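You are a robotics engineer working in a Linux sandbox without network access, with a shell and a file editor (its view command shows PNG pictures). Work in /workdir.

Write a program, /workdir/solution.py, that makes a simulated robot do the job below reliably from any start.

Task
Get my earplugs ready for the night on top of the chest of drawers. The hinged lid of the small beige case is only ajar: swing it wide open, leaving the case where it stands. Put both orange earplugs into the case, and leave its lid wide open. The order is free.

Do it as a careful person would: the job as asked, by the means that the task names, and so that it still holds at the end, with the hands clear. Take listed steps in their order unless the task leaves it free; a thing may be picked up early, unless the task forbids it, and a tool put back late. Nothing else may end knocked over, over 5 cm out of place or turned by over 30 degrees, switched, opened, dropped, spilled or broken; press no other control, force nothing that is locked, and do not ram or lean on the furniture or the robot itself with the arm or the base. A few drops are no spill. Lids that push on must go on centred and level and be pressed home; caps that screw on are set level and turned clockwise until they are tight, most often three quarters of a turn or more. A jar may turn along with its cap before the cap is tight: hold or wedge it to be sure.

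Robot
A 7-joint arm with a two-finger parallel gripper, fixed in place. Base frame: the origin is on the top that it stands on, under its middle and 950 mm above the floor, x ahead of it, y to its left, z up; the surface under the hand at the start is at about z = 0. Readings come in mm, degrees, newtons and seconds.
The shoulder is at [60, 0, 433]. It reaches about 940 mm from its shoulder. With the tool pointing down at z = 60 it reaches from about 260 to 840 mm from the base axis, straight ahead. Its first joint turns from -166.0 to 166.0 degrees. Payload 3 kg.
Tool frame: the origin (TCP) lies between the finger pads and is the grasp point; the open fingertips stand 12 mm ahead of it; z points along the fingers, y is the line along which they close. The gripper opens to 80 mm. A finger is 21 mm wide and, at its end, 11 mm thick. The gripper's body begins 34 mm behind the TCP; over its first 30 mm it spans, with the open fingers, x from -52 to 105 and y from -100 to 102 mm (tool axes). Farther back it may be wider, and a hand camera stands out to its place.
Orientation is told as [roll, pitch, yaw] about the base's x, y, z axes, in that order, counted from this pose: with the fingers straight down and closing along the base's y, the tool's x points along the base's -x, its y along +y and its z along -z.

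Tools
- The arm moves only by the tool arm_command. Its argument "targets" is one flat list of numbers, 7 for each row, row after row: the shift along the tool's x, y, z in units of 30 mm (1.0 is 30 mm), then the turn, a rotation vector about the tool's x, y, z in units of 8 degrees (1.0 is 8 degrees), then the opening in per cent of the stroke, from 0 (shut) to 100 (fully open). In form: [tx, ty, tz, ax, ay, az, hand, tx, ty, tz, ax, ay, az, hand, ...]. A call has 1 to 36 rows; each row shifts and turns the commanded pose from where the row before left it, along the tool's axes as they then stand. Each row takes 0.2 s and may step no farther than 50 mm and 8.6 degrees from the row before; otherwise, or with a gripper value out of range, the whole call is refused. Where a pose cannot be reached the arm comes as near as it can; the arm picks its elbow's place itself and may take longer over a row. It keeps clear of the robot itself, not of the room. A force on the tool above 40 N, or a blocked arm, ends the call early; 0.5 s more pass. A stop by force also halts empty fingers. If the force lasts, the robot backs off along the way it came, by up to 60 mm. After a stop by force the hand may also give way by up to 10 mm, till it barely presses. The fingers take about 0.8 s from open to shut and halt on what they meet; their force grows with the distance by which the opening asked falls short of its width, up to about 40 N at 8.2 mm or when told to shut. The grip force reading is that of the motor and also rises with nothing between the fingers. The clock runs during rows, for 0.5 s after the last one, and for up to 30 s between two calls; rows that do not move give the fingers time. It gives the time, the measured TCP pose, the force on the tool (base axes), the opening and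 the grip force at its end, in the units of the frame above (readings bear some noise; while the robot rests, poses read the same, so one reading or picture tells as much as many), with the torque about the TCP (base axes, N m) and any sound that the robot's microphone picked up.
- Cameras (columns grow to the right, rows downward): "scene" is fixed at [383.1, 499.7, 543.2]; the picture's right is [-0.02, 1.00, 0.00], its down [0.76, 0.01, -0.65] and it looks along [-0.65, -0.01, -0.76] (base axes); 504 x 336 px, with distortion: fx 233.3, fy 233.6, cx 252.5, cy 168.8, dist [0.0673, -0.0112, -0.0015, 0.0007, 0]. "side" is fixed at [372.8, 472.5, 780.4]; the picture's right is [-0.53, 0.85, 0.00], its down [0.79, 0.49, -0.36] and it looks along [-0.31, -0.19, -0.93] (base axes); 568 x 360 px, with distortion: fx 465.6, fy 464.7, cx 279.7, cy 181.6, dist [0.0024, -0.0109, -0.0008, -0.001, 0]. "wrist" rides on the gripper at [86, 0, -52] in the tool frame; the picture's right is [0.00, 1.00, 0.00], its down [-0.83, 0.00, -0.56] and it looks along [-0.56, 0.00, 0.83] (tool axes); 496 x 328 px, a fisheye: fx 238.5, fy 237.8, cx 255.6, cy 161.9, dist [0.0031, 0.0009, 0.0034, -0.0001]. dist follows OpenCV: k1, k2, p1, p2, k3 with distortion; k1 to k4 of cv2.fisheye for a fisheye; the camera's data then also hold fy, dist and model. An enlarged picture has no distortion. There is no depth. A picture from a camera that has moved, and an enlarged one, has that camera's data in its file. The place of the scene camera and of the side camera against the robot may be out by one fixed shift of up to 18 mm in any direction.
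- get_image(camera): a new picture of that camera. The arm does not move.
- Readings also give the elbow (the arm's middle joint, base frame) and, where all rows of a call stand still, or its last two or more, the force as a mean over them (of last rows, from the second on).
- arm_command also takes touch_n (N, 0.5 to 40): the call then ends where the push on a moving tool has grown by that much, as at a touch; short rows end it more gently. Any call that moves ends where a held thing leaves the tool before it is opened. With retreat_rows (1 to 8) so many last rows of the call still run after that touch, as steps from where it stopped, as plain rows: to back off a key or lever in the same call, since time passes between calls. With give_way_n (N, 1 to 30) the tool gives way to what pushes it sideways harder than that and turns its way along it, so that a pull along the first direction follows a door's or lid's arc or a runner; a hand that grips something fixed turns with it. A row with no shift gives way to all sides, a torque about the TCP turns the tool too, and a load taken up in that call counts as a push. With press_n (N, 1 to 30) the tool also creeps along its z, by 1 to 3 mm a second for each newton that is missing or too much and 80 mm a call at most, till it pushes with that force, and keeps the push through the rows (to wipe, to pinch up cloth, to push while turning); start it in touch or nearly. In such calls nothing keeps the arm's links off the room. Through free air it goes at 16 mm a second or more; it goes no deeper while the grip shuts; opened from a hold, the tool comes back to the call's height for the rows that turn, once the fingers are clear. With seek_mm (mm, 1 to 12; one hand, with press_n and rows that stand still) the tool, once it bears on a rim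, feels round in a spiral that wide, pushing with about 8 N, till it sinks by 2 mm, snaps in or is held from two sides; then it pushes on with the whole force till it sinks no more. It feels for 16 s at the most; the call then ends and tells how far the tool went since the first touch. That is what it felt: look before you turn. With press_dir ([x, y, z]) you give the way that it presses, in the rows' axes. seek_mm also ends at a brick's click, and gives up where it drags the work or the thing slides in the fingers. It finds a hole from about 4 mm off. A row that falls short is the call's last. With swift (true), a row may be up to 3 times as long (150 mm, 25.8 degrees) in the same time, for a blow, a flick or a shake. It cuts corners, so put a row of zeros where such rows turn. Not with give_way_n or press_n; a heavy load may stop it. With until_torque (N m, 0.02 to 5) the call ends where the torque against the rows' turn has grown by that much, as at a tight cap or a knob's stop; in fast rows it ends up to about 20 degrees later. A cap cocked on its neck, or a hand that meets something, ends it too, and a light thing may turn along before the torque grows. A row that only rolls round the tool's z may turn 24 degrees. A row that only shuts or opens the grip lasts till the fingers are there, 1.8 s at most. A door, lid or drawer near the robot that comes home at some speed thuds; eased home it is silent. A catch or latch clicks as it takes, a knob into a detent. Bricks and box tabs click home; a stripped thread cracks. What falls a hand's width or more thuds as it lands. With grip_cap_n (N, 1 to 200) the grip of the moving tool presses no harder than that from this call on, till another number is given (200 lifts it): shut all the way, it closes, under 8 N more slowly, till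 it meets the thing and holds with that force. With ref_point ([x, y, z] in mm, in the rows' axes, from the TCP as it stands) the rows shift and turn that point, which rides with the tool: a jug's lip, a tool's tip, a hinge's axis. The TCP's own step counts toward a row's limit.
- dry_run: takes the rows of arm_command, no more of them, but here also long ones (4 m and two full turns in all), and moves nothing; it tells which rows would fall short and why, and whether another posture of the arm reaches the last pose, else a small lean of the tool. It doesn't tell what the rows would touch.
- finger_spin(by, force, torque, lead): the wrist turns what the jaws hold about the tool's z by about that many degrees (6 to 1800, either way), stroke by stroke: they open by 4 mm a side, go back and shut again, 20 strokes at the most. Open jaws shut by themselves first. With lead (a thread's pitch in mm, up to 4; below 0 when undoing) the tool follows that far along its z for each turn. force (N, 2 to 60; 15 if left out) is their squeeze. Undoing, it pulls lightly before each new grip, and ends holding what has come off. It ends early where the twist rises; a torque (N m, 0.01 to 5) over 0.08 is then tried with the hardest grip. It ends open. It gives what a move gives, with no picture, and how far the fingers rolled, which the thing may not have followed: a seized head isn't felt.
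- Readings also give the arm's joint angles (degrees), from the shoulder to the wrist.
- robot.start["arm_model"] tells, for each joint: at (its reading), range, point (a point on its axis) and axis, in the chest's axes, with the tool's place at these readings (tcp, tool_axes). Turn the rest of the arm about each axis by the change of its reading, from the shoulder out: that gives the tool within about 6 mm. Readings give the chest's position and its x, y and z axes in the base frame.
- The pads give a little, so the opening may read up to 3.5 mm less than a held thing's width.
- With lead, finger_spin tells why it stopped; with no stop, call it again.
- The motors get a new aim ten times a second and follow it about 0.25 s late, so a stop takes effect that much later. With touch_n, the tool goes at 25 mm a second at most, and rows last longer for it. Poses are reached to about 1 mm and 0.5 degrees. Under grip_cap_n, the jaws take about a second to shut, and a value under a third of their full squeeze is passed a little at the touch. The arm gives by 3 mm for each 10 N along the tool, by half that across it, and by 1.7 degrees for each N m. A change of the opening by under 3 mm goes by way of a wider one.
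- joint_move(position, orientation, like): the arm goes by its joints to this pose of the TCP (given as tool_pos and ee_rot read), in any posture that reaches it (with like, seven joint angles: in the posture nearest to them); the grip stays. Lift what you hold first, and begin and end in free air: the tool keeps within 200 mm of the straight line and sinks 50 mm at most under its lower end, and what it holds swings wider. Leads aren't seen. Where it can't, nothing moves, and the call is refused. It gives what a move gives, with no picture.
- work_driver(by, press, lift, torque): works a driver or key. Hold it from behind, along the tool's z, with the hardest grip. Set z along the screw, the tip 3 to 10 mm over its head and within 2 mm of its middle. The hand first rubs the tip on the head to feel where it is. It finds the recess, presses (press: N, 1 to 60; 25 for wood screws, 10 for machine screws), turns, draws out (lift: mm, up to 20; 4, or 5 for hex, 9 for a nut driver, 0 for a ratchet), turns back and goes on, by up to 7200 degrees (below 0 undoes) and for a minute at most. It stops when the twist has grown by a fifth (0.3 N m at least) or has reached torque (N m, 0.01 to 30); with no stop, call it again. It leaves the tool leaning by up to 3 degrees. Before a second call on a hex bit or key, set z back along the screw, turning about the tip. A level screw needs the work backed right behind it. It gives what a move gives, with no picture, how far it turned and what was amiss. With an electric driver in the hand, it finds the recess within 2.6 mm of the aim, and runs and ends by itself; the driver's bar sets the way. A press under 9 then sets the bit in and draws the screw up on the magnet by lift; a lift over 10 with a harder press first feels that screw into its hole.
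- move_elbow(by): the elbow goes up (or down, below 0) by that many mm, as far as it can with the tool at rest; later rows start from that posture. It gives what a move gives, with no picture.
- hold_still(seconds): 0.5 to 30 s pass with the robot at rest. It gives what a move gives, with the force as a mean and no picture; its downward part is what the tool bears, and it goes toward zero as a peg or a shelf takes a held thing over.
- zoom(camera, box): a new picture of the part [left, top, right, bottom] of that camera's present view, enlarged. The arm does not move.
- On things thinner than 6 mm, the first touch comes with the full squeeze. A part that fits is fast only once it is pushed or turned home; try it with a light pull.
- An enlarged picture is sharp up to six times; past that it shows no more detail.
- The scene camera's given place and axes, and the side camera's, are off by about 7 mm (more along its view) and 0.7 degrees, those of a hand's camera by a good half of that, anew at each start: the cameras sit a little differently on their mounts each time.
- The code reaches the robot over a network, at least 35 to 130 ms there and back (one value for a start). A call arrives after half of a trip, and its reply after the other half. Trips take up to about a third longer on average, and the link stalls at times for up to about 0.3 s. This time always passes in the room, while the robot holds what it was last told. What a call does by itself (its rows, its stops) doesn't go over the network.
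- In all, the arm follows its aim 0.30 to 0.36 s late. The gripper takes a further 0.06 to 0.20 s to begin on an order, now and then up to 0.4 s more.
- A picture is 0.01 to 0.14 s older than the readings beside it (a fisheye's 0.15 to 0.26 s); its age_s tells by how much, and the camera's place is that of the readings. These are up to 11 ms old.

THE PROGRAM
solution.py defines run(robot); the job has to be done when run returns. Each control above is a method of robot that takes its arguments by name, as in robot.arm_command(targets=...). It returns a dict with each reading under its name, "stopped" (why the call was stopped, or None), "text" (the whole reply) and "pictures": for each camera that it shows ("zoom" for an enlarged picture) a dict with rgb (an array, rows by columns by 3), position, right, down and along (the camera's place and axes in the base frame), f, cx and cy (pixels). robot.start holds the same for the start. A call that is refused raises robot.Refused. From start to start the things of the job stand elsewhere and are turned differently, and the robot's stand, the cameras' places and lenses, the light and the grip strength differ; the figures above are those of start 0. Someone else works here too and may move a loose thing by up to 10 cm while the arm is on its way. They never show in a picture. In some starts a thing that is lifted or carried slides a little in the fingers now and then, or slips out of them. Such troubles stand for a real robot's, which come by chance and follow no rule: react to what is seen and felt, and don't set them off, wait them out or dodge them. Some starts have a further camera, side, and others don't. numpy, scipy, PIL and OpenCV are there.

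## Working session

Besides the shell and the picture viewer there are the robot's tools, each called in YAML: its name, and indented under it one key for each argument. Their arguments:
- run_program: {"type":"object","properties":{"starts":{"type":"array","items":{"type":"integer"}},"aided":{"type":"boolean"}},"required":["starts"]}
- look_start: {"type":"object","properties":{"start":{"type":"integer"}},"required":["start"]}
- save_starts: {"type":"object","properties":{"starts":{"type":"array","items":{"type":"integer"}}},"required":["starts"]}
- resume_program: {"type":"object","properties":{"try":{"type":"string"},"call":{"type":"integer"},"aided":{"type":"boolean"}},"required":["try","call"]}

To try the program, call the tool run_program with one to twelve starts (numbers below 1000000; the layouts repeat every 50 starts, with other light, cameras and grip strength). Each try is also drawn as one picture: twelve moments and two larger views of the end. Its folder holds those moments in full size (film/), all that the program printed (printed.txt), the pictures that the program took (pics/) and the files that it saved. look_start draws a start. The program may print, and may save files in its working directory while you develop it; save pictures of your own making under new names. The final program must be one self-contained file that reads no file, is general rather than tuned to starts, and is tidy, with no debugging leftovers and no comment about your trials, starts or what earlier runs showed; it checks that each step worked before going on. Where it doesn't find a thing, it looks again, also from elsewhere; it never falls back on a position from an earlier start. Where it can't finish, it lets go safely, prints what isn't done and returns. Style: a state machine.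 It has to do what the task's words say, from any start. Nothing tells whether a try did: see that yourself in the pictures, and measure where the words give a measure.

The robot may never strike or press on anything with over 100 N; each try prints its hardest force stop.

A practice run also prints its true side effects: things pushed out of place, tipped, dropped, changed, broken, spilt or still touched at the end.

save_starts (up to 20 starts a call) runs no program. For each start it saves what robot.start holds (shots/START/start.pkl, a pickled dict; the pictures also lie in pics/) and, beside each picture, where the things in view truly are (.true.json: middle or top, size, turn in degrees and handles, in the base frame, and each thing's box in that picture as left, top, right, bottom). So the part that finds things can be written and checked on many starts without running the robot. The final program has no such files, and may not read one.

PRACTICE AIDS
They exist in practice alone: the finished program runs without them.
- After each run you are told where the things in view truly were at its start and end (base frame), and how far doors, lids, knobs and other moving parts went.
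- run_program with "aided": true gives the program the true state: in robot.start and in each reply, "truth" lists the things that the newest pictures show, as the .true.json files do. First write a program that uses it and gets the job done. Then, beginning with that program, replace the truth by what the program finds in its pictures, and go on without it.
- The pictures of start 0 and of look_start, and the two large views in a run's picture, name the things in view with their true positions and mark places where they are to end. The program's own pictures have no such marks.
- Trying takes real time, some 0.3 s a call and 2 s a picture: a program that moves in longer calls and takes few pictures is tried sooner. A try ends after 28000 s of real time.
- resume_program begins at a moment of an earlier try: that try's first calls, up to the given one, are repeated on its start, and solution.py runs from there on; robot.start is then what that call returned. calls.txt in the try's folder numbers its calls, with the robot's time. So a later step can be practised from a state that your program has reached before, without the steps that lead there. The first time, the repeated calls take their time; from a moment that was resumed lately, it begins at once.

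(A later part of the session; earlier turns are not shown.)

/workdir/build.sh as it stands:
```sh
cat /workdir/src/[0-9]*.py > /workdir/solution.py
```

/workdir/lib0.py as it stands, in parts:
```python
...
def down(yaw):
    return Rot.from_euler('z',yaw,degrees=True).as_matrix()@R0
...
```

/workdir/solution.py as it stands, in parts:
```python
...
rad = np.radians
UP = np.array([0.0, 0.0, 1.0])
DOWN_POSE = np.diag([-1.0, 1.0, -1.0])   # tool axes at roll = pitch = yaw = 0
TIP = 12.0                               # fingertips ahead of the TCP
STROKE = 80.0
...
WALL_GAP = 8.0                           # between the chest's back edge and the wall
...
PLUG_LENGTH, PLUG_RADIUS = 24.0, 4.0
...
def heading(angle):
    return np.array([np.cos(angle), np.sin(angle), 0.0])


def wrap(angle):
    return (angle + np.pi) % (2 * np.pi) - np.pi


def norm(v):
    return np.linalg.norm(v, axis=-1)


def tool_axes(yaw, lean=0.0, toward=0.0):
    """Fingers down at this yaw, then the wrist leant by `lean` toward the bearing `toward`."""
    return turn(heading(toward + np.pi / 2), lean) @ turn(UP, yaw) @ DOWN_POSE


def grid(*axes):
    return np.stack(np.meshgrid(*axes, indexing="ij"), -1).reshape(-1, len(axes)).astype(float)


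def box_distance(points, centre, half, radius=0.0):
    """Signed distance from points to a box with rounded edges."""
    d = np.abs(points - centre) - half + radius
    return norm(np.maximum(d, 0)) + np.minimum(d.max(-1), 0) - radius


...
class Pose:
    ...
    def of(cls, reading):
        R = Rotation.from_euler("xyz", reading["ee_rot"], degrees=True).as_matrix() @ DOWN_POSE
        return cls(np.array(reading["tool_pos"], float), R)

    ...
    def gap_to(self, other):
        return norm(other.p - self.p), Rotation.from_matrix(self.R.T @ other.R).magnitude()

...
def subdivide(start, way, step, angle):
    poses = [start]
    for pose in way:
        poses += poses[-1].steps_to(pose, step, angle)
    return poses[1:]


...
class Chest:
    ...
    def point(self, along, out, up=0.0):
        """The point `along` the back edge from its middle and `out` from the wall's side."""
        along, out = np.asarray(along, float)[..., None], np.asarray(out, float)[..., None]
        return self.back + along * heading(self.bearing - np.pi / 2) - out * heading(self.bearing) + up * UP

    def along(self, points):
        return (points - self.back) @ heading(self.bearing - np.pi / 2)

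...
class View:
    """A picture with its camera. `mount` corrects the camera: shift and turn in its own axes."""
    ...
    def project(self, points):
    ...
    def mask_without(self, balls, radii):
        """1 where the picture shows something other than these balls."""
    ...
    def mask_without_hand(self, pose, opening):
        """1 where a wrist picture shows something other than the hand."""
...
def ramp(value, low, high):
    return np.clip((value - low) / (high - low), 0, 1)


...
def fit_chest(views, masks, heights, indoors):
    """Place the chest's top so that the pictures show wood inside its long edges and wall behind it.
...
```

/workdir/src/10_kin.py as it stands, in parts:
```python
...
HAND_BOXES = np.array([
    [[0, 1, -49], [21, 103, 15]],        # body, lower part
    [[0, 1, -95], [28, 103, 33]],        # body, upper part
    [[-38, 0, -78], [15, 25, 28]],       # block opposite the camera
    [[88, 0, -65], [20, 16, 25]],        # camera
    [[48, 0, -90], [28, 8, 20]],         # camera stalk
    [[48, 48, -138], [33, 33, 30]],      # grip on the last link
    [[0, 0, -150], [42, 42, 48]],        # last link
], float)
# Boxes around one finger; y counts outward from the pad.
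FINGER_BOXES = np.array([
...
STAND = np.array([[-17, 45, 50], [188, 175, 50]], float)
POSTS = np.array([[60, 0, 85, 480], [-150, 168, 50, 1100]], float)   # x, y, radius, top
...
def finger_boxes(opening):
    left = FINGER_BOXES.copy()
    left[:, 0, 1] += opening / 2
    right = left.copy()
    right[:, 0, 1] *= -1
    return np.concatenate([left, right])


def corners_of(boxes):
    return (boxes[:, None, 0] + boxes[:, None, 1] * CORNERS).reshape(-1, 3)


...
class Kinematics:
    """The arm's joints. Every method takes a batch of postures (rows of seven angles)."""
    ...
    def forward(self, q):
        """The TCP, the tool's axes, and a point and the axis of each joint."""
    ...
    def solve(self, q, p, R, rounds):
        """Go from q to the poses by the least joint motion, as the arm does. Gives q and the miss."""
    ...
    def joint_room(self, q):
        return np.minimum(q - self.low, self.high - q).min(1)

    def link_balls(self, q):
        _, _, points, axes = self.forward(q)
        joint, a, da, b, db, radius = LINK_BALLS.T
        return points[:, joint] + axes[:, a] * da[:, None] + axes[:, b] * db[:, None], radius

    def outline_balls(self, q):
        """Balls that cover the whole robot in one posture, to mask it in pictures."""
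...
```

```bash
cd /workdir && python3 - <<'E'
s=open('src/10_kin.py').read()
s=s.replace('''    [[48, 48, -138], [33, 33, 30]],      # grip on the last link
    [[0, 0, -150], [42, 42, 48]],        # last link
], float)''','''    [[48, 48, -138], [33, 33, 30]],      # grip on the last link
    [[0, 0, -185], [48, 48, 110]],       # wrist
], float)
HAND_ROUNDING = np.array([4, 6, 0, 0, 0, 20, 46], float)''')
open('src/10_kin.py','w').write(s)
E
cat > src/40_plan.py <<'E'
# ---------------------------------------------------------------- planning

HAND_DOTS = np.vstack([corners_of(HAND_BOXES[:6]), grid([-22, 22], np.arange(-75, 76, 25), [-34, -110]),
                       grid([0], [-50, 0, 50], [TIP])])


def stack(poses):
    return np.array([pose.p for pose in poses]), np.array([pose.R for pose in poses])


class Planner:
    """Judges poses, paths and postures by their room: the mm left to the nearest obstacle."""

    def __init__(self, kinematics):
        self.kin = kinematics
        self.chest = None
        self.doubt = 0.0      # how far off the wall and the top may be

    def stand_room(self, points):
        room = box_distance(points, *STAND)
        for x, y, radius, top in POSTS:
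            room = np.minimum(room, np.maximum(norm(points[..., :2] - [x, y]) - radius, points[..., 2] - top))
        return room

    def hand_room(self, p, R, opening):
        """Room between the hand and the wall, the top (the fingers may touch it) and the robot's stand."""
        def extent(direction, boxes, rounding):
            local = direction @ R
            return (local @ boxes[:, 0].T + np.abs(local) @ (boxes[:, 1] - rounding[:, None]).T + rounding).max(-1)

        fingers, inward = finger_boxes(opening), heading(self.chest.bearing)
        to_wall = np.maximum(extent(inward, HAND_BOXES, HAND_ROUNDING), extent(inward, fingers, np.zeros(len(fingers))))
        wall = self.chest.out(p) + WALL_GAP - to_wall
        top = p[..., 2] - self.chest.height - extent(-UP, HAND_BOXES, HAND_ROUNDING) - 2 * PLUG_RADIUS
        stand = self.stand_room(p[..., None, :] + HAND_DOTS @ np.swapaxes(R, -1, -2)).min(-1) - 12
        return np.minimum(np.minimum(wall, top) - self.doubt, stand)

    def link_room(self, q):
        balls, radii = self.kin.link_balls(q)
        room = np.minimum(self.chest.out(balls) + WALL_GAP, balls[..., 2] - self.chest.height - 30) - self.doubt
        room[:, 6:] = np.minimum(room[:, 6:], self.stand_room(balls[:, 6:]))
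        return (room - radii).min(1) - 8

    def postures(self, p, R, now):
        """Several postures for each pose, with the elbow swung by different amounts: (poses, kinds, 7)."""
        swings = rad([-75, -45, -20, 0, 20, 45, 75])
        seeds = np.tile(rad([0, 20, 0, 125, 0, 40, 0]), (len(p), len(swings) + 1, 1))
        shoulder = self.kin.points[0]
        seeds[:, 1:, 0] = np.arctan2(p[:, 1] - shoulder[1], p[:, 0] - shoulder[0])[:, None] + swings
        seeds[:, 1:, 2] = -swings
        seeds[:, 0] = now
        q, p, R = seeds.reshape(-1, 7), np.repeat(p, len(swings) + 1, 0), np.repeat(R, len(swings) + 1, 0)
        middle = (self.kin.low[6] + self.kin.high[6]) / 2
        for rounds in (6, 14):
            local = np.einsum("nij,ni->nj", self.kin.forward(q)[1], R[:, :, 0])
            q[:, 6] = middle + wrap(q[:, 6] + np.arctan2(local[:, 1], local[:, 0]) - middle)
            q, _ = self.kin.solve(q, p, R, rounds)
        return q.reshape(seeds.shape)

    def follow(self, q, p, R):
        """Run postures (n, 7) along paths (n, steps). Gives the last postures, the room, and the strain."""
        room, strain = np.full(len(q), np.inf), np.zeros(len(q))
        for k in range(p.shape[1]):
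            after, miss = self.kin.solve(q, p[:, k], R[:, k], 3)
            room = np.minimum(room, np.where(miss < 1.5, self.link_room(after), -np.inf))
            swing = np.abs(after - q).max(1)
            strain = np.maximum(strain, 12 * ramp(self.kin.joint_room(after), rad(15), 0) ** 2 + 20 * ramp(swing, 0.3, 0.7))
            room[self.kin.joint_room(after) < rad(2)] = -np.inf
            q = after
        return q, room, strain

    def choose(self, paths, costs, now, opening, need, most=60):
        """The best of these equally long paths, as (index, posture to begin it in), or None."""
        if not len(paths):
            return None
        p, R = (np.array(part) for part in zip(*map(stack, paths)))
        hand = self.hand_room(p, R, opening).min(1)
        costs = np.asarray(costs) + 25 * ramp(hand, need + 25, need) ** 2
        order = [k for k in np.argsort(costs) if hand[k] >= need]
        for first in range(0, len(order), most):
            picks = np.array(order[first:first + most])
            q = self.postures(p[picks, 0], R[picks, 0], now)
            picks, q = np.repeat(picks, q.shape[1]), q.reshape(-1, 7)
            _, room, strain = self.follow(q, p[picks], R[picks])
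            total = (costs[picks] + strain + 25 * ramp(room, need + 50, need) ** 2
                     + 3 * np.abs(q[:, 2]) + 1.5 * np.abs(q[:, 4]) + 1.5 * norm(q - now))
            total[room < need] = np.inf
            if np.isfinite(total.min()):
                return picks[total.argmin()], q[total.argmin()]
        return None

    def swing_room(self, a, b, opening, case):
        """Room along straight moves of the joints from postures a to postures b, on the way only."""
        a, b = np.broadcast_arrays(np.atleast_2d(a), np.atleast_2d(b))
        share = np.linspace(0, 1, 17)
        q = (a[:, None] + (b - a)[:, None] * share[:, None]).reshape(-1, 7)
        p, R, _, _ = self.kin.forward(q)
        dots = p[:, None] + HAND_DOTS @ R.transpose(0, 2, 1)
        above = dots[..., 2] - self.chest.height - self.doubt
        if case is not None:
            above = np.minimum(above, np.maximum(above - 35, norm(dots[..., :2] - case.place[:2]) - 40))
        room = np.min([self.hand_room(p, R, opening), self.link_room(q), above.min(1) - 25], 0).reshape(len(a), -1)
        # The ends are given; between them ask for more room the farther the path has come from both.
        ends = room[:, :1] * (1 - share) + room[:, -1:] * share
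        return (room - np.minimum(ends - 4, 20))[:, 1:-1].min(1)

    def route(self, now, goal, opening, case):
        """Postures that lead to the goal by straight moves of the joints, or None."""
        if self.swing_room(now, goal, opening, case)[0] >= 0:
            return [goal]
        tcp = self.kin.forward(np.array([now, goal]))[0]
        spots = [self.chest.point(along, out, up) for along, out, up
                 in product(self.chest.along(tcp), (180, 260, 340), (170 + self.doubt, 280 + self.doubt))]
        p, R = stack([Pose(spot, tool_axes(yaw)) for spot in spots for yaw in rad(np.arange(0, 360, 45))])
        vias = self.postures(p, R, (now + goal) / 2).reshape(-1, 7)
        p, R, _, _ = self.kin.forward(vias)
        vias = vias[(self.link_room(vias) > 20) & (self.hand_room(p, R, opening) > 20) & (self.kin.joint_room(vias) > 0.1)]
        leave, arrive = self.swing_room(now, vias, opening, case) >= 0, self.swing_room(vias, goal, opening, case) >= 0
        if (leave & arrive).any():
            both = vias[leave & arrive]
            return [both[(norm(both - now) + norm(both - goal)).argmin()], goal]
        for first in sorted(vias[leave], key=lambda q: norm(q - now))[:20]:
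            seconds = vias[arrive][self.swing_room(first, vias[arrive], opening, case) >= 0] if arrive.any() else []
            if len(seconds):
                return [first, seconds[(norm(seconds - first) + norm(seconds - goal)).argmin()], goal]
        return None


CAMERA_PLACE = np.array([86.0, 0.0, -52.0])
CAMERA_TILT = rad(34)


def viewing_pose(target, distance, bearing, slant):
    """The pose whose camera looks at the target along this bearing, `slant` away from straight down."""
    R = tool_axes(bearing, CAMERA_TILT - slant, bearing)
    sight = np.sin(slant) * heading(bearing) - np.cos(slant) * UP
    return Pose(target - distance * sight - R @ CAMERA_PLACE, R)


E
cat > src/50_arm.py <<'E'
# ---------------------------------------------------------------- driving the arm

class Arm:
    """Sends poses to the robot and keeps track of the commanded pose."""

    def __init__(self, robot):
        self.robot = robot
        self.reading = robot.start
        self.aim = Pose.of(robot.start)
        self.opening = STROKE

    @property
    def pose(self):
        return Pose.of(self.reading)

    @property
    def joints(self):
        return rad(self.reading["joint angles"])

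    def note(self, reading, aim):
        """Keep the reading. True if the arm got to its aim."""
        self.reading = reading
        shift, angle = aim.gap_to(self.pose)
        arrived = not reading["stopped"] and shift < 5 and angle < rad(3)
        self.aim = aim if arrived else self.pose
        return arrived

    def go(self, way, step=25.0, angle=rad(6), settle=2, **options):
        """Go along straight lines through the poses. True if the last one was reached."""
        poses = subdivide(self.aim, way, step, angle)
        poses += [poses[-1]] * settle
        while poses:
            chunk, poses = poses[:36], poses[36:]
            targets = []
            for a, b in zip([self.aim] + chunk, chunk):
                targets += [*((b.p - a.p) @ a.R / 30), *(Rotation.from_matrix(a.R.T @ b.R).as_rotvec() / rad(8)),
                            100 * self.opening / STROKE]
            reading = self.robot.arm_command(targets=[float(v) for v in targets], **options)
            if poses and not reading["stopped"]:
                self.reading, self.aim = reading, chunk[-1]
            elif not self.note(reading, chunk[-1]):
                return False
        return True

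    def grip(self, opening, wait=2, **options):
        """Set the fingers. Gives the opening that they reach."""
        self.opening = opening
        self.go([self.aim], settle=wait, **options)
        return self.reading["opening"]

    def swing(self, pose, posture):
        """Move by the joints to this pose, in this posture. True if it was reached."""
        angles = Rotation.from_matrix(pose.R @ DOWN_POSE).as_euler("xyz", degrees=True)
        try:
            reading = self.robot.joint_move(position=pose.p.tolist(), orientation=angles.tolist(),
                                            like=np.degrees(posture).tolist())
        except self.robot.Refused:
            return False
        return self.note(reading, pose)

    def rest(self, seconds=0.5):
        self.reading = self.robot.hold_still(seconds=seconds)


E
cat > body.py <<'E'
import pickle
def run(robot):
    kin=Kinematics(robot.start); pl=Planner(kin); arm=Arm(robot); s=robot.start
    out={'start':s,'survey':[],'case':[],'plug':[]}
    vs=[View(p) for p in s['pictures'].values()]
    ms=[v.mask_without_hand(arm.pose,80) if c=='wrist' else v.mask_without(*kin.outline_balls(arm.joints)) for c,v in zip(s['pictures'],vs)]
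    hz=s['tool_pos'][2]
    ch,sc=fit_chest(vs,ms,np.arange(max(-30,hz-400),hz-120,25),np.vstack([corners_of(STAND[None]),s['tool_pos'],s['pictures']['scene']['position']]))
    out['rough']=ch
    pl.chest=ch; pl.doubt=60
    def travel(q):
        way=pl.route(arm.joints,q,80,None)
        if way is None: print('no route'); return False
        for w in way:
            n=int(np.ceil(np.abs(w-arm.joints).max()/rad(70))); a=arm.joints
            for k in range(1,n+1):
                x=a+(w-a)*k/n; p,R,_,_=kin.forward(x[None])
                ok=arm.swing(Pose(p[0],R[0]),x)
                print(len(way),n,ok,np.degrees(x).round(),np.degrees(arm.joints-x).round(),arm.reading['stopped'],arm.reading['time_s'])
                if not ok: return False
        return True
    def look(T,dist,bearing,slant):
        c=[(b,sl,d) for b in rad(np.arange(-180,180,15)) for sl in rad([5,20,34,45]) for d in (1,1.2)]
        r=pl.choose([[viewing_pose(T,dist*d,bearing+b,sl)] for b,sl,d in c],[30*abs(b)+40*abs(sl-slant)+30*(d-1) for b,sl,d in c],arm.joints,80,15)
        if r is None: print('no view'); return False
        print('view',np.degrees(c[r[0]][:2]).round(),c[r[0]][2])
        if not travel(r[1]): return False
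        arm.rest(); return True
    sh=kin.points[0]; a0=ch.along(sh); sg=np.sign(-a0)
    T=ch.point(a0+sg*440,235); outw=ch.bearing-sg*np.pi/2
    for d,b,sl in ((400,0,10),(360,-50,20),(330,60,34),(330,130,15)):
        if look(T,d,outw+sg*rad(b),rad(sl)):
            r=robot.get_image(camera='wrist'); out['survey'].append((r['pictures']['wrist'],arm.reading))
    tr=robot.get_image(camera='scene')['truth']+r['truth']+s['truth']
    c=[t for t in tr if t['name']=='beige earplug case'][0]; C=np.array(c['centre'])+[0,0,12]
    P=[t for t in tr if t['name']=='orange earplug'][0]
    def zoom(X,half):
        pic=s['pictures']['wrist']; ps=arm.pose
        ax=ps.R@np.array([[0,1,0],[-np.cos(CAMERA_TILT),0,-np.sin(CAMERA_TILT)],[-np.sin(CAMERA_TILT),0,np.cos(CAMERA_TILT)]]).T
        v=View({**pic,'position':ps.p+ps.R@CAMERA_PLACE,'right':ax[:,0],'down':ax[:,1],'along':ax[:,2]})
        u,w=v.project(X); r=robot.zoom(camera='wrist',box=[int(u-half),int(w-half),int(u+half),int(w+half)])
        return r['pictures']['zoom'],arm.reading,r['truth']
    pl.doubt=30
    for b in (0,90):
        if look(C,190,outw+sg*rad(b),rad(30)): out['case'].append(zoom(C,90))
    if look(np.array(P['centre']),170,outw,rad(34)): out['plug'].append(zoom(np.array(P['centre']),70))
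    for k in('survey','case','plug'):
        for x in out[k]: x[1].pop('pictures',None)
    out['rough']=(ch.back,ch.bearing)
    pickle.dump(out,open('out.pkl','wb'))
E
sh build.sh; cat body.py >> solution.py
```

```text
(no output)
```

run_program:
  starts: [3,2]
  aided: true

```text
start 3: the program ran to its end; ended at 33 s after 20 calls; force stops 0; side effects: none; picture: runs/010_start3/film.png
truly, at the start (base frame, mm): earplug case lid middle [282.0, 266.0, 28.0], turned to 29.6 degrees (shut 0.0, open 115.0); orange earplug middle [430.0, 150.0, 4.0], turned 90.0 degrees; beige earplug case middle [286.0, 265.0, 8.0], turned 78.0 degrees; orange earplug middle [490.0, 50.0, 4.0], turned 90.0 degrees; black usb charger middle [560.0, -110.0, 13.0], turned -180.0 degrees
truly, at the end (base frame, mm): earplug case lid middle [282.0, 266.0, 28.0], turned to 29.6 degrees (shut 0.0, open 115.0); orange earplug middle [430.0, 150.0, 4.0], turned 90.0 degrees; beige earplug case middle [286.0, 265.0, 8.0], turned 78.0 degrees; orange earplug middle [490.0, 50.0, 4.0], turned 90.0 degrees; black usb charger middle [560.0, -110.0, 13.0], turned -180.0 degrees; top chest drawer middle [250.0, -4.0, -140.0], slid to 0.0 (shut 0.0, open 343.0); face cloth middle [31.0, 29.0, 3.0]
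truly, parts that move: earplug case lid turns from 0 (shut) to 115 (open) degrees: 29.6 at the start, 29.6 to 29.6 on the way, 29.6 at the end; top chest drawer slides from 0 (shut) to 343 (open) mm: 0 at the start, 0 to 0 on the way, 0 at the end
view [0. 5.] 1
2 1 True [  5.  -4.   0. 138.   0.  45.   5.] [ 5.  0. -5.  0. -0.  0.  0.] None 8.5
2 1 True [-36.  16.  45. 121.  -6.  77.  13.] [ 3. -0. -3. -0.  1. -0. -1.] None 10.6
view [ 0. 20.] 1
1 1 True [-87.   9.  97. 148.   5.  40.  57.] [ 2.  1. -2. -0. -1.  0.  0.] None 14.4
view [ 0. 34.] 1
1 2 True [-44.   5.  48. 153.   2.  31.  -3.] [ 3. -0. -3. -0.  0.  0. -0.] None 18.1
1 2 True [ -3.   0.  -0. 158.   0.  22. -63.] [-23.   0.  23.  -0.  -1.  -0.   0.] None 20.4
view [ 0. 20.] 1
1 1 True [ -6.   6.   9. 147. -34.  22. -95.] [-4.  0.  4. -0. -1.  0.  1.] None 24.4
no view
no view
view [ 0. 34.] 1
1 3 True [ -3.  13.  10. 148. -35.  16. -46.] [ 1. -0. -1.  0.  1. -0. -0.] None 28.0
1 3 True [  4.  20.   7. 150. -35.  10.   2.] [ 2. -0. -2.  0.  2. -0. -2.] None 30.0
1 3 True [ 11.  26.   4. 151. -35.   3.  50.] [ 2. -0. -2.  0.  3. -1. -2.] None 32.0

start 2: the program ran to its end; ended at 38 s after 25 calls; force stops 0; side effects: none; picture: runs/010_start2/film.png
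truly, at the start (base frame, mm): earplug case lid middle [383.0, -473.0, 178.0], turned to 29.6 degrees (shut 0.0, open 115.0); orange earplug middle [226.0, -368.0, 154.0], turned -135.0 degrees; beige earplug case middle [384.0, -477.0, 158.0], turned 17.0 degrees; orange earplug middle [255.0, -255.0, 154.0], turned -135.0 degrees; black usb charger middle [318.0, -92.0, 163.0], turned -45.0 degrees
truly, at the end (base frame, mm): earplug case lid middle [383.0, -473.0, 178.0], turned to 29.6 degrees (shut 0.0, open 115.0); orange earplug middle [226.0, -368.0, 154.0], turned -135.0 degrees; beige earplug case middle [384.0, -477.0, 158.0], turned 17.0 degrees; orange earplug middle [255.0, -255.0, 154.0], turned -135.0 degrees; black usb charger middle [318.0, -92.0, 163.0], turned -45.0 degrees; top chest drawer middle [463.0, -386.0, 10.0], slid to 0.0 (shut 0.0, open 343.0); face cloth middle [594.0, -564.0, 153.0]
truly, parts that move: earplug case lid turns from 0 (shut) to 115 (open) degrees: 29.6 at the start, 29.6 to 29.6 on the way, 29.6 at the end; top chest drawer slides from 0 (shut) to 343 (open) mm: 0 at the start, 0 to 0 on the way, 0 at the end
view [0. 5.] 1
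1 1 True [-50.   1.  -0. 107.  -2. 101.  -5.] [ 12.   0. -12.  -0.   0.   0.  -0.] None 10.2
view [ 0. 20.] 1
1 1 True [-51. -19.  -1. 136. -13.  71. -52.] [ 2.  0. -2. -0. -1.  0.  0.] None 13.4
view [ 0. 34.] 1
1 2 True [-44. -22.  -2. 143.  -7.  63.   7.] [-0.  0.  0. -0.  0.  0. -0.] None 16.8
1 2 True [-39. -25.  -0. 150.  -0.  55.  66.] [-0. -0.  0.  0.  0. -0. -0.] None 19.1
view [ 0. 20.] 1
1 1 True [-76. -18.  25. 141.  25.  50. 108.] [ 2.  0. -2. -0. -1.  0.  0.] None 22.2
view [ 0. 34.] 1
1 2 True [-65.  -2.  12. 133.  12.  45.  49.] [-5.  0.  5. -0.  0.  0.  0.] None 25.8
1 2 True [-56.  14.  -0. 125.  -0.  41. -11.] [-0.  0.  0. -0.  0.  0.  0.] None 28.0
view [ 0. 34.] 1
1 2 True [-55.  15.   0. 124.  -0.  41.  35.] [ 3.  0. -3.  0.  1. -0. -1.] None 31.2
1 2 True [-54.  16.   0. 122.  -0.  42.  81.] [ 3.  0. -3. -0.  1.  0. -1.] None 33.2
view [-45.  34.] 1
1 1 True [-65.  -4.   0. 157.  -0.  27.  25.] [ 7. -0. -7. -0. -1.  0.  1.] None 36.7
```

```bash
cd /workdir; ls; ls src runs; cat build.sh; cat src/00_head.py
```

```text
a.txt
ana_ik.py
b.txt
body.py
build.sh
colstat.py
kin0.py
lib0.py
mont.py
ortho.py
pics
runs
shots
solution.py
src
start0
t_chest.py
tab.py
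v
runs:
004_start0
005_start0
006_start0
007_start7
008_start0
009_start6
010_start2
010_start3

src:
00_head.py
10_kin.py
20_cam.py
40_plan.py
50_arm.py
cat /workdir/src/[0-9]*.py > /workdir/solution.py
"""Open the earplug case on the chest of drawers and put both earplugs into it.

The job is a state machine (class Job). It rests on three parts:
  Sight    finds the chest, the wall, the case and the plugs, and calibrates the wrist camera;
  Planner  chooses hand poses and arm postures that keep clear of the wall and the things;
  Arm      drives the robot along the planned poses.
Lengths are in mm, angles in radians unless they pass through rad().
"""
from dataclasses import dataclass, replace
from itertools import product

import cv2
import numpy as np
from scipy.optimize import least_squares, minimize
from scipy.spatial.transform import Rotation

rad = np.radians
UP = np.array([0.0, 0.0, 1.0])
DOWN_POSE = np.diag([-1.0, 1.0, -1.0])   # tool axes at roll = pitch = yaw = 0
TIP = 12.0                               # fingertips ahead of the TCP
STROKE = 80.0
REACH = 780.0                            # from the base axis, with the fingers down

CHEST_LENGTH, CHEST_DEPTH = 790.0, 450.0
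WALL_GAP = 8.0                           # between the chest's back edge and the wall

# The case's frame: x along the hinge, y toward the hinge, z up from the top it stands on.
TRAY = np.array([26.0, 20.0, 15.0])      # half length, half width, height
CAVITY = np.array([20.5, 14.8])          # half length, half width
HINGE = np.array([0.0, 21.0, 15.0])
LID_STOP = rad(115)
PLUG_LENGTH, PLUG_RADIUS = 24.0, 4.0


class Trouble(Exception):
    """A step cannot be done; the message says why."""


# ---------------------------------------------------------------- geometry

def turn(axis, angle):
    return Rotation.from_rotvec(np.asarray(axis, float) * angle).as_matrix()


def heading(angle):
    return np.array([np.cos(angle), np.sin(angle), 0.0])


def wrap(angle):
    return (angle + np.pi) % (2 * np.pi) - np.pi


def norm(v):
    return np.linalg.norm(v, axis=-1)


def tool_axes(yaw, lean=0.0, toward=0.0):
    """Fingers down at this yaw, then the wrist leant by `lean` toward the bearing `toward`."""
    return turn(heading(toward + np.pi / 2), lean) @ turn(UP, yaw) @ DOWN_POSE


def grid(*axes):
    return np.stack(np.meshgrid(*axes, indexing="ij"), -1).reshape(-1, len(axes)).astype(float)


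def box_distance(points, centre, half, radius=0.0):
    """Signed distance from points to a box with rounded edges."""
    d = np.abs(points - centre) - half + radius
    return norm(np.maximum(d, 0)) + np.minimum(d.max(-1), 0) - radius


@dataclass
class Pose:
    p: np.ndarray
    R: np.ndarray

    @classmethod
    def of(cls, reading):
        R = Rotation.from_euler("xyz", reading["ee_rot"], degrees=True).as_matrix() @ DOWN_POSE
        return cls(np.array(reading["tool_pos"], float), R)

    def moved(self, shift):
        return Pose(self.p + shift, self.R)

    def backed(self, distance):
        return self.moved(-distance * self.R[:, 2])

    def gap_to(self, other):
        return norm(other.p - self.p), Rotation.from_matrix(self.R.T @ other.R).magnitude()

    def steps_to(self, other, step, angle):
        """Evenly spaced poses up to and including `other`."""
        rotvec = Rotation.from_matrix(self.R.T @ other.R).as_rotvec()
        count = max(1, int(np.ceil(max(norm(other.p - self.p) / step, norm(rotvec) / angle))))
        return [Pose(self.p + (other.p - self.p) * k / count, self.R @ turn(rotvec, k / count))
                for k in range(1, count + 1)]


def subdivide(start, way, step, angle):
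    poses = [start]
    for pose in way:
        poses += poses[-1].steps_to(pose, step, angle)
    return poses[1:]


@dataclass
class Chest:
    """The chest's top: the middle of its back edge and the bearing from there into the wall."""
    back: np.ndarray
    bearing: float

    @property
    def height(self):
        return self.back[2]

    def point(self, along, out, up=0.0):
        """The point `along` the back edge from its middle and `out` from the wall's side."""
        along, out = np.asarray(along, float)[..., None], np.asarray(out, float)[..., None]
        return self.back + along * heading(self.bearing - np.pi / 2) - out * heading(self.bearing) + up * UP

    def along(self, points):
        return (points - self.back) @ heading(self.bearing - np.pi / 2)

    def out(self, points):
        return (self.back - points) @ heading(self.bearing)
```

```bash
cd /workdir; cat src/10_kin.py src/20_cam.py
```

```text
# ---------------------------------------------------------------- the robot's shape

# Boxes around the hand, in the tool frame: (centre, half size).
HAND_BOXES = np.array([
    [[0, 1, -49], [21, 103, 15]],        # body, lower part
    [[0, 1, -95], [28, 103, 33]],        # body, upper part
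    [[-38, 0, -78], [15, 25, 28]],       # block opposite the camera
    [[88, 0, -65], [20, 16, 25]],        # camera
    [[48, 0, -90], [28, 8, 20]],         # camera stalk
    [[48, 48, -138], [33, 33, 30]],      # grip on the last link
    [[0, 0, -185], [48, 48, 110]],       # wrist
], float)
HAND_ROUNDING = np.array([4, 6, 0, 0, 0, 20, 46], float)
# Boxes around one finger; y counts outward from the pad.
FINGER_BOXES = np.array([
    [[0, 5.5, 8], [10.5, 5.5, 4]],
    [[0, 6.5, -1], [10.5, 6.5, 5]],
    [[0, 10, -10], [10.5, 10, 4]],
    [[0, 13.5, -24], [10.5, 13.5, 10]],
], float)
# Balls around the links: joint, shift along an axis (index, mm) twice, radius.
LINK_BALLS = np.array([
    (2, 2, -110, 2, 0, 68), (2, 2, -20, 2, 0, 68), (3, 3, 55, 3, 0, 72), (3, 3, -55, 3, 0, 72),
    (4, 4, -290, 5, 0, 66), (4, 4, -200, 5, 25, 66), (4, 4, -110, 5, 75, 52), (4, 4, 0, 5, 80, 60),
    (4, 4, 0, 5, 0, 62), (6, 6, -155, 6, 0, 54), (6, 6, -90, 6, 0, 54),
])
STAND = np.array([[-17, 45, 50], [188, 175, 50]], float)
POSTS = np.array([[60, 0, 85, 480], [-150, 168, 50, 1100]], float)   # x, y, radius, top
CORNERS = grid([-1, 1], [-1, 1], [-1, 1])


def finger_boxes(opening):
    left = FINGER_BOXES.copy()
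    left[:, 0, 1] += opening / 2
    right = left.copy()
    right[:, 0, 1] *= -1
    return np.concatenate([left, right])


def corners_of(boxes):
    return (boxes[:, None, 0] + boxes[:, None, 1] * CORNERS).reshape(-1, 3)


def distance_to_boxes(points, boxes):
    return np.min([box_distance(points, centre, half) for centre, half in boxes], axis=0)


class Kinematics:
    """The arm's joints. Every method takes a batch of postures (rows of seven angles)."""

    def __init__(self, start):
        model, origin = start["arm_model"], np.array(start["chest position"])
        self.zero = rad(model["at"])
        self.low, self.high = rad(model["range"]).T
        self.points = np.array(model["point"]) + origin
        self.axes = np.array(model["axis"]) / norm(np.array(model["axis"]))[:, None]
        self.skews = np.cross(np.eye(3), self.axes[:, None])
        self.tcp = np.array(model["tcp"]) + origin
        self.tool = Rotation.from_matrix(np.array(model["tool_axes"]).T).as_matrix()

    def forward(self, q):
        """The TCP, the tool's axes, and a point and the axis of each joint."""
        R, t = np.tile(np.eye(3), (len(q), 1, 1)), np.zeros((len(q), 3))
        points, axes = [], []
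        for point, axis, skew, angle in zip(self.points, self.axes, self.skews, (q - self.zero).T):
            points.append(R @ point + t)
            axes.append(R @ axis)
            angle = angle[:, None, None]
            R = R @ (np.eye(3) + np.sin(angle) * skew + (1 - np.cos(angle)) * (skew @ skew))
            t = points[-1] - R @ point
        return R @ self.tcp + t, R @ self.tool, np.stack(points, 1), np.stack(axes, 1)

    def solve(self, q, p, R, rounds):
        """Go from q to the poses by the least joint motion, as the arm does. Gives q and the miss."""
        for k in range(rounds + 1):
            tcp, tool, points, axes = self.forward(q)
            miss = np.hstack([(p - tcp) / 1000, Rotation.from_matrix(R @ tool.transpose(0, 2, 1)).as_rotvec()])
            if k == rounds:
                return q, 1000 * norm(miss[:, :3]) + 200 * norm(miss[:, 3:])
            Jt = np.concatenate([np.cross(axes, tcp[:, None] - points) / 1000, axes], 2)
            dq = (Jt @ np.linalg.solve(Jt.transpose(0, 2, 1) @ Jt + 1e-4 * np.eye(6), miss[..., None]))[..., 0]
            q = np.clip(q + dq / np.maximum(1, np.abs(dq).max(1, keepdims=True) / 0.35), self.low, self.high)

    def joint_room(self, q):
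        return np.minimum(q - self.low, self.high - q).min(1)

    def link_balls(self, q):
        _, _, points, axes = self.forward(q)
        joint, a, da, b, db, radius = LINK_BALLS.T
        return points[:, joint] + axes[:, a] * da[:, None] + axes[:, b] * db[:, None], radius

    def outline_balls(self, q):
        """Balls that cover the whole robot in one posture, to mask it in pictures."""
        tcp, tool, points, _ = self.forward(q[None])
        links, radii = self.link_balls(q[None])
        hand = tcp + np.vstack([grid([0], [-70, 0, 70], [-15, -80]), [[85, 0, -65]]]) @ tool[0].T
        trunk = np.vstack([points[0, 0] + grid([0], [0], [-300, -200, -100, 0]), (points[0, 0] + points[0, 2]) / 2])
        stand = STAND[0] + grid([-130, 0, 130], [-120, 0, 120], [35])
        return (np.vstack([links[0], hand, trunk, stand]),
                np.concatenate([radii, [45] * len(hand), [95] * len(trunk), [70] * len(stand)]))


# ---------------------------------------------------------------- pictures

class View:
    """A picture with its camera. `mount` corrects the camera: shift and turn in its own axes."""

    def __init__(self, picture, mount=None):
        self.picture = picture
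        self.rgb = picture["rgb"]
        self.size = np.array(self.rgb.shape[1::-1])
        self.focal = np.array([picture["f"], picture.get("fy", picture["f"])])
        self.centre = np.array([picture["cx"], picture["cy"]])
        self.fisheye = picture.get("model") == "fisheye"
        self.dist = picture.get("dist")
        self.position = np.array(picture["position"], float)
        self.axes = np.column_stack([picture["right"], picture["down"], picture["along"]])
        if mount is not None:
            self.position = self.position + self.axes @ mount[:3]
            self.axes = self.axes @ turn(mount[3:], 1)

    def project(self, points):
        c = (points - self.position) @ self.axes
        if self.fisheye:
            r = norm(c[..., :2])[..., None] + 1e-9
            theta = np.arctan2(r, c[..., 2:])
            xy = c[..., :2] / r * theta * np.polyval([*self.dist[::-1], 1], theta ** 2)
        else:
            xy = np.clip(c[..., :2] / np.maximum(c[..., 2:], 1e-3), -2, 2)
            if self.dist is not None:
                k1, k2, p1, p2, k3 = self.dist
                r2 = (xy ** 2).sum(-1, keepdims=True)
                xy = xy * (np.polyval([k3, k2, k1, 1], r2) + 2 * (xy @ [p2, p1])[..., None]) + r2 * [p2, p1]
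        return self.centre + self.focal * xy

    def rays(self, pixels):
        xy = (np.asarray(pixels, float) - self.centre) / self.focal
        if self.fisheye:
            bent = norm(xy)[..., None] + 1e-9
            theta = bent
            for _ in range(4):
                theta = bent / np.polyval([*self.dist[::-1], 1], theta ** 2)
            xy = xy / bent * np.tan(np.minimum(theta, 1.5))
        rays = xy @ self.axes[:, :2].T + self.axes[:, 2]
        return rays / norm(rays)[..., None]

    def on_plane(self, pixels, height):
        rays = self.rays(pixels)
        return self.position + rays * (height - self.position[2]) / np.minimum(rays[..., 2:], -1e-3)

    def sees(self, points, margin=3):
        pixels = self.project(points)
        offset = points - self.position
        return ((pixels > margin).all(-1) & (pixels < self.size - 1 - margin).all(-1)
                & (offset @ self.axes[:, 2] > 0.47 * norm(offset)))

    def sample(self, image, points):
        """The image's values at a two-dimensional array of points."""
        pixels = self.project(points).astype(np.float32)
        return cv2.remap(image, pixels[..., 0], pixels[..., 1], cv2.INTER_LINEAR, borderMode=cv2.BORDER_REPLICATE)

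    def mask_without(self, balls, radii):
        """1 where the picture shows something other than these balls."""
        mask = np.ones(self.rgb.shape[:2], np.float32)
        depth = (balls - self.position) @ self.axes[:, 2]
        for pixel, d, radius in zip(self.project(balls), depth, radii):
            if d > radius:
                cv2.circle(mask, tuple(int(v) for v in pixel), int(self.focal[0] * radius / d), 0, -1)
        return mask

    def mask_without_hand(self, pose, opening):
        """1 where a wrist picture shows something other than the hand."""
        mask = np.ones(self.rgb.shape[:2], np.float32)
        slices = [[[0, y, -60], [21, 15, 26]] for y in range(-90, 91, 30)]
        for centre, half in [*finger_boxes(opening), *np.array(slices, float)]:
            pixels = self.project(pose.p + (centre + (half + 3) * CORNERS) @ pose.R.T)
            cv2.fillConvexPoly(mask, cv2.convexHull(pixels.astype(np.int32)), 0)
        return mask


def colour_maps(rgb, blur=0.8):
    """Log brightness, redness (log R/G) and yellowness (log G/B): the last two hardly change in shade."""
    logs = np.log(cv2.GaussianBlur(rgb.astype(np.float32), (0, 0), blur) + 2)
    return logs[..., 1], logs[..., 0] - logs[..., 1], logs[..., 1] - logs[..., 2]


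def ramp(value, low, high):
    return np.clip((value - low) / (high - low), 0, 1)


def wood_and_wall(rgb):
    """How much each pixel looks like the oak top, and like the plain grey wall."""
    light, red, yellow = colour_maps(rgb)
    lit = ramp(light, np.log(22), np.log(35))
    wood = ramp(red + yellow, 0.22, 0.32) * ramp(red, 0.03, 0.08) * ramp(red, 0.5, 0.35) * lit
    wall = ramp(red + yellow, 0.2, 0.12) * ramp(red, 0.05, 0.01) * ramp(yellow, -0.03, 0.01) * lit
    rough = cv2.GaussianBlur(np.abs(light - cv2.GaussianBlur(light, (0, 0), 3)), (0, 0), 3)
    return wood.astype(np.float32), wall.astype(np.float32), (wall * ramp(rough, 0.02, 0.008)).astype(np.float32)


def fit_chest(views, masks, heights, indoors):
    """Place the chest's top so that the pictures show wood inside its long edges and wall behind it.

    `indoors` are points that lie on the room's side of the wall. Gives the chest and the fit's score.
    """
    cell, reach, gap = 12.0, 92, 2
    side = np.arange(-reach, reach + 1) * cell
    length, depth = round(CHEST_LENGTH / cell), round(CHEST_DEPTH / cell)
    images = []
    for view, mask in zip(views, masks):
        wood, grey, plain = wood_and_wall(view.rgb)
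        images.append(np.dstack([wood, 1 - wood, grey, plain]) * mask[..., None])
    best = (-np.inf, None)
    for height in heights:
        points = grid(side, side, [height]).reshape(len(side), len(side), 3).transpose(1, 0, 2)
        flats = [(view.sample(image, points) * view.sees(points)[..., None]).astype(np.float32)
                 for view, image in zip(views, images)]
        for bearing in rad(np.arange(0, 360, 3)):
            first = reach + int(np.max(indoors @ heading(bearing)) / cell)
            if first >= len(side) - 10:
                continue
            # Rows run into the wall, columns along it.
            basis = np.column_stack([heading(bearing - np.pi / 2)[:2], heading(bearing)[:2]])
            warp = np.column_stack([basis, reach - basis @ [reach, reach]])
            edges = area = 0
            for flat in flats:
                turned = cv2.warpAffine(flat, warp, flat.shape[:2], flags=cv2.WARP_INVERSE_MAP | cv2.INTER_LINEAR)
                wood, other, grey, plain = cv2.split(turned)
                back = np.roll(wood, gap, 0) * np.roll(grey, -gap, 0) * (0.3 + np.roll(plain, -4 * gap, 0))
                front = np.roll(wood, -gap, 0) * np.roll(other - plain, gap, 0)
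                against = np.roll(wood, -2 * gap, 0) + np.roll(plain, 2 * gap, 0)
                edges = edges + back - 0.7 * against + 0.5 * np.roll(front, depth, 0)
                area = area + wood - 0.5 * other
            score = cv2.blur(edges, (length, 3)) + 0.3 * np.roll(cv2.blur(area, (length, depth)), depth // 2, 0)
            middles = np.stack(np.meshgrid(side, side - CHEST_DEPTH / 2), -1) @ basis.T
            score[(middles[..., 0] < 0) | (norm(middles) > REACH)] = -np.inf
            score[:first] = -np.inf
            row, column = np.unravel_index(score.argmax(), score.shape)
            if score[row, column] > best[0]:
                middle = basis @ (np.array([column, row]) - reach) * cell
                best = (score[row, column], Chest(np.array([*middle, height]), wrap(bearing)))
    return best[1], best[0]
```

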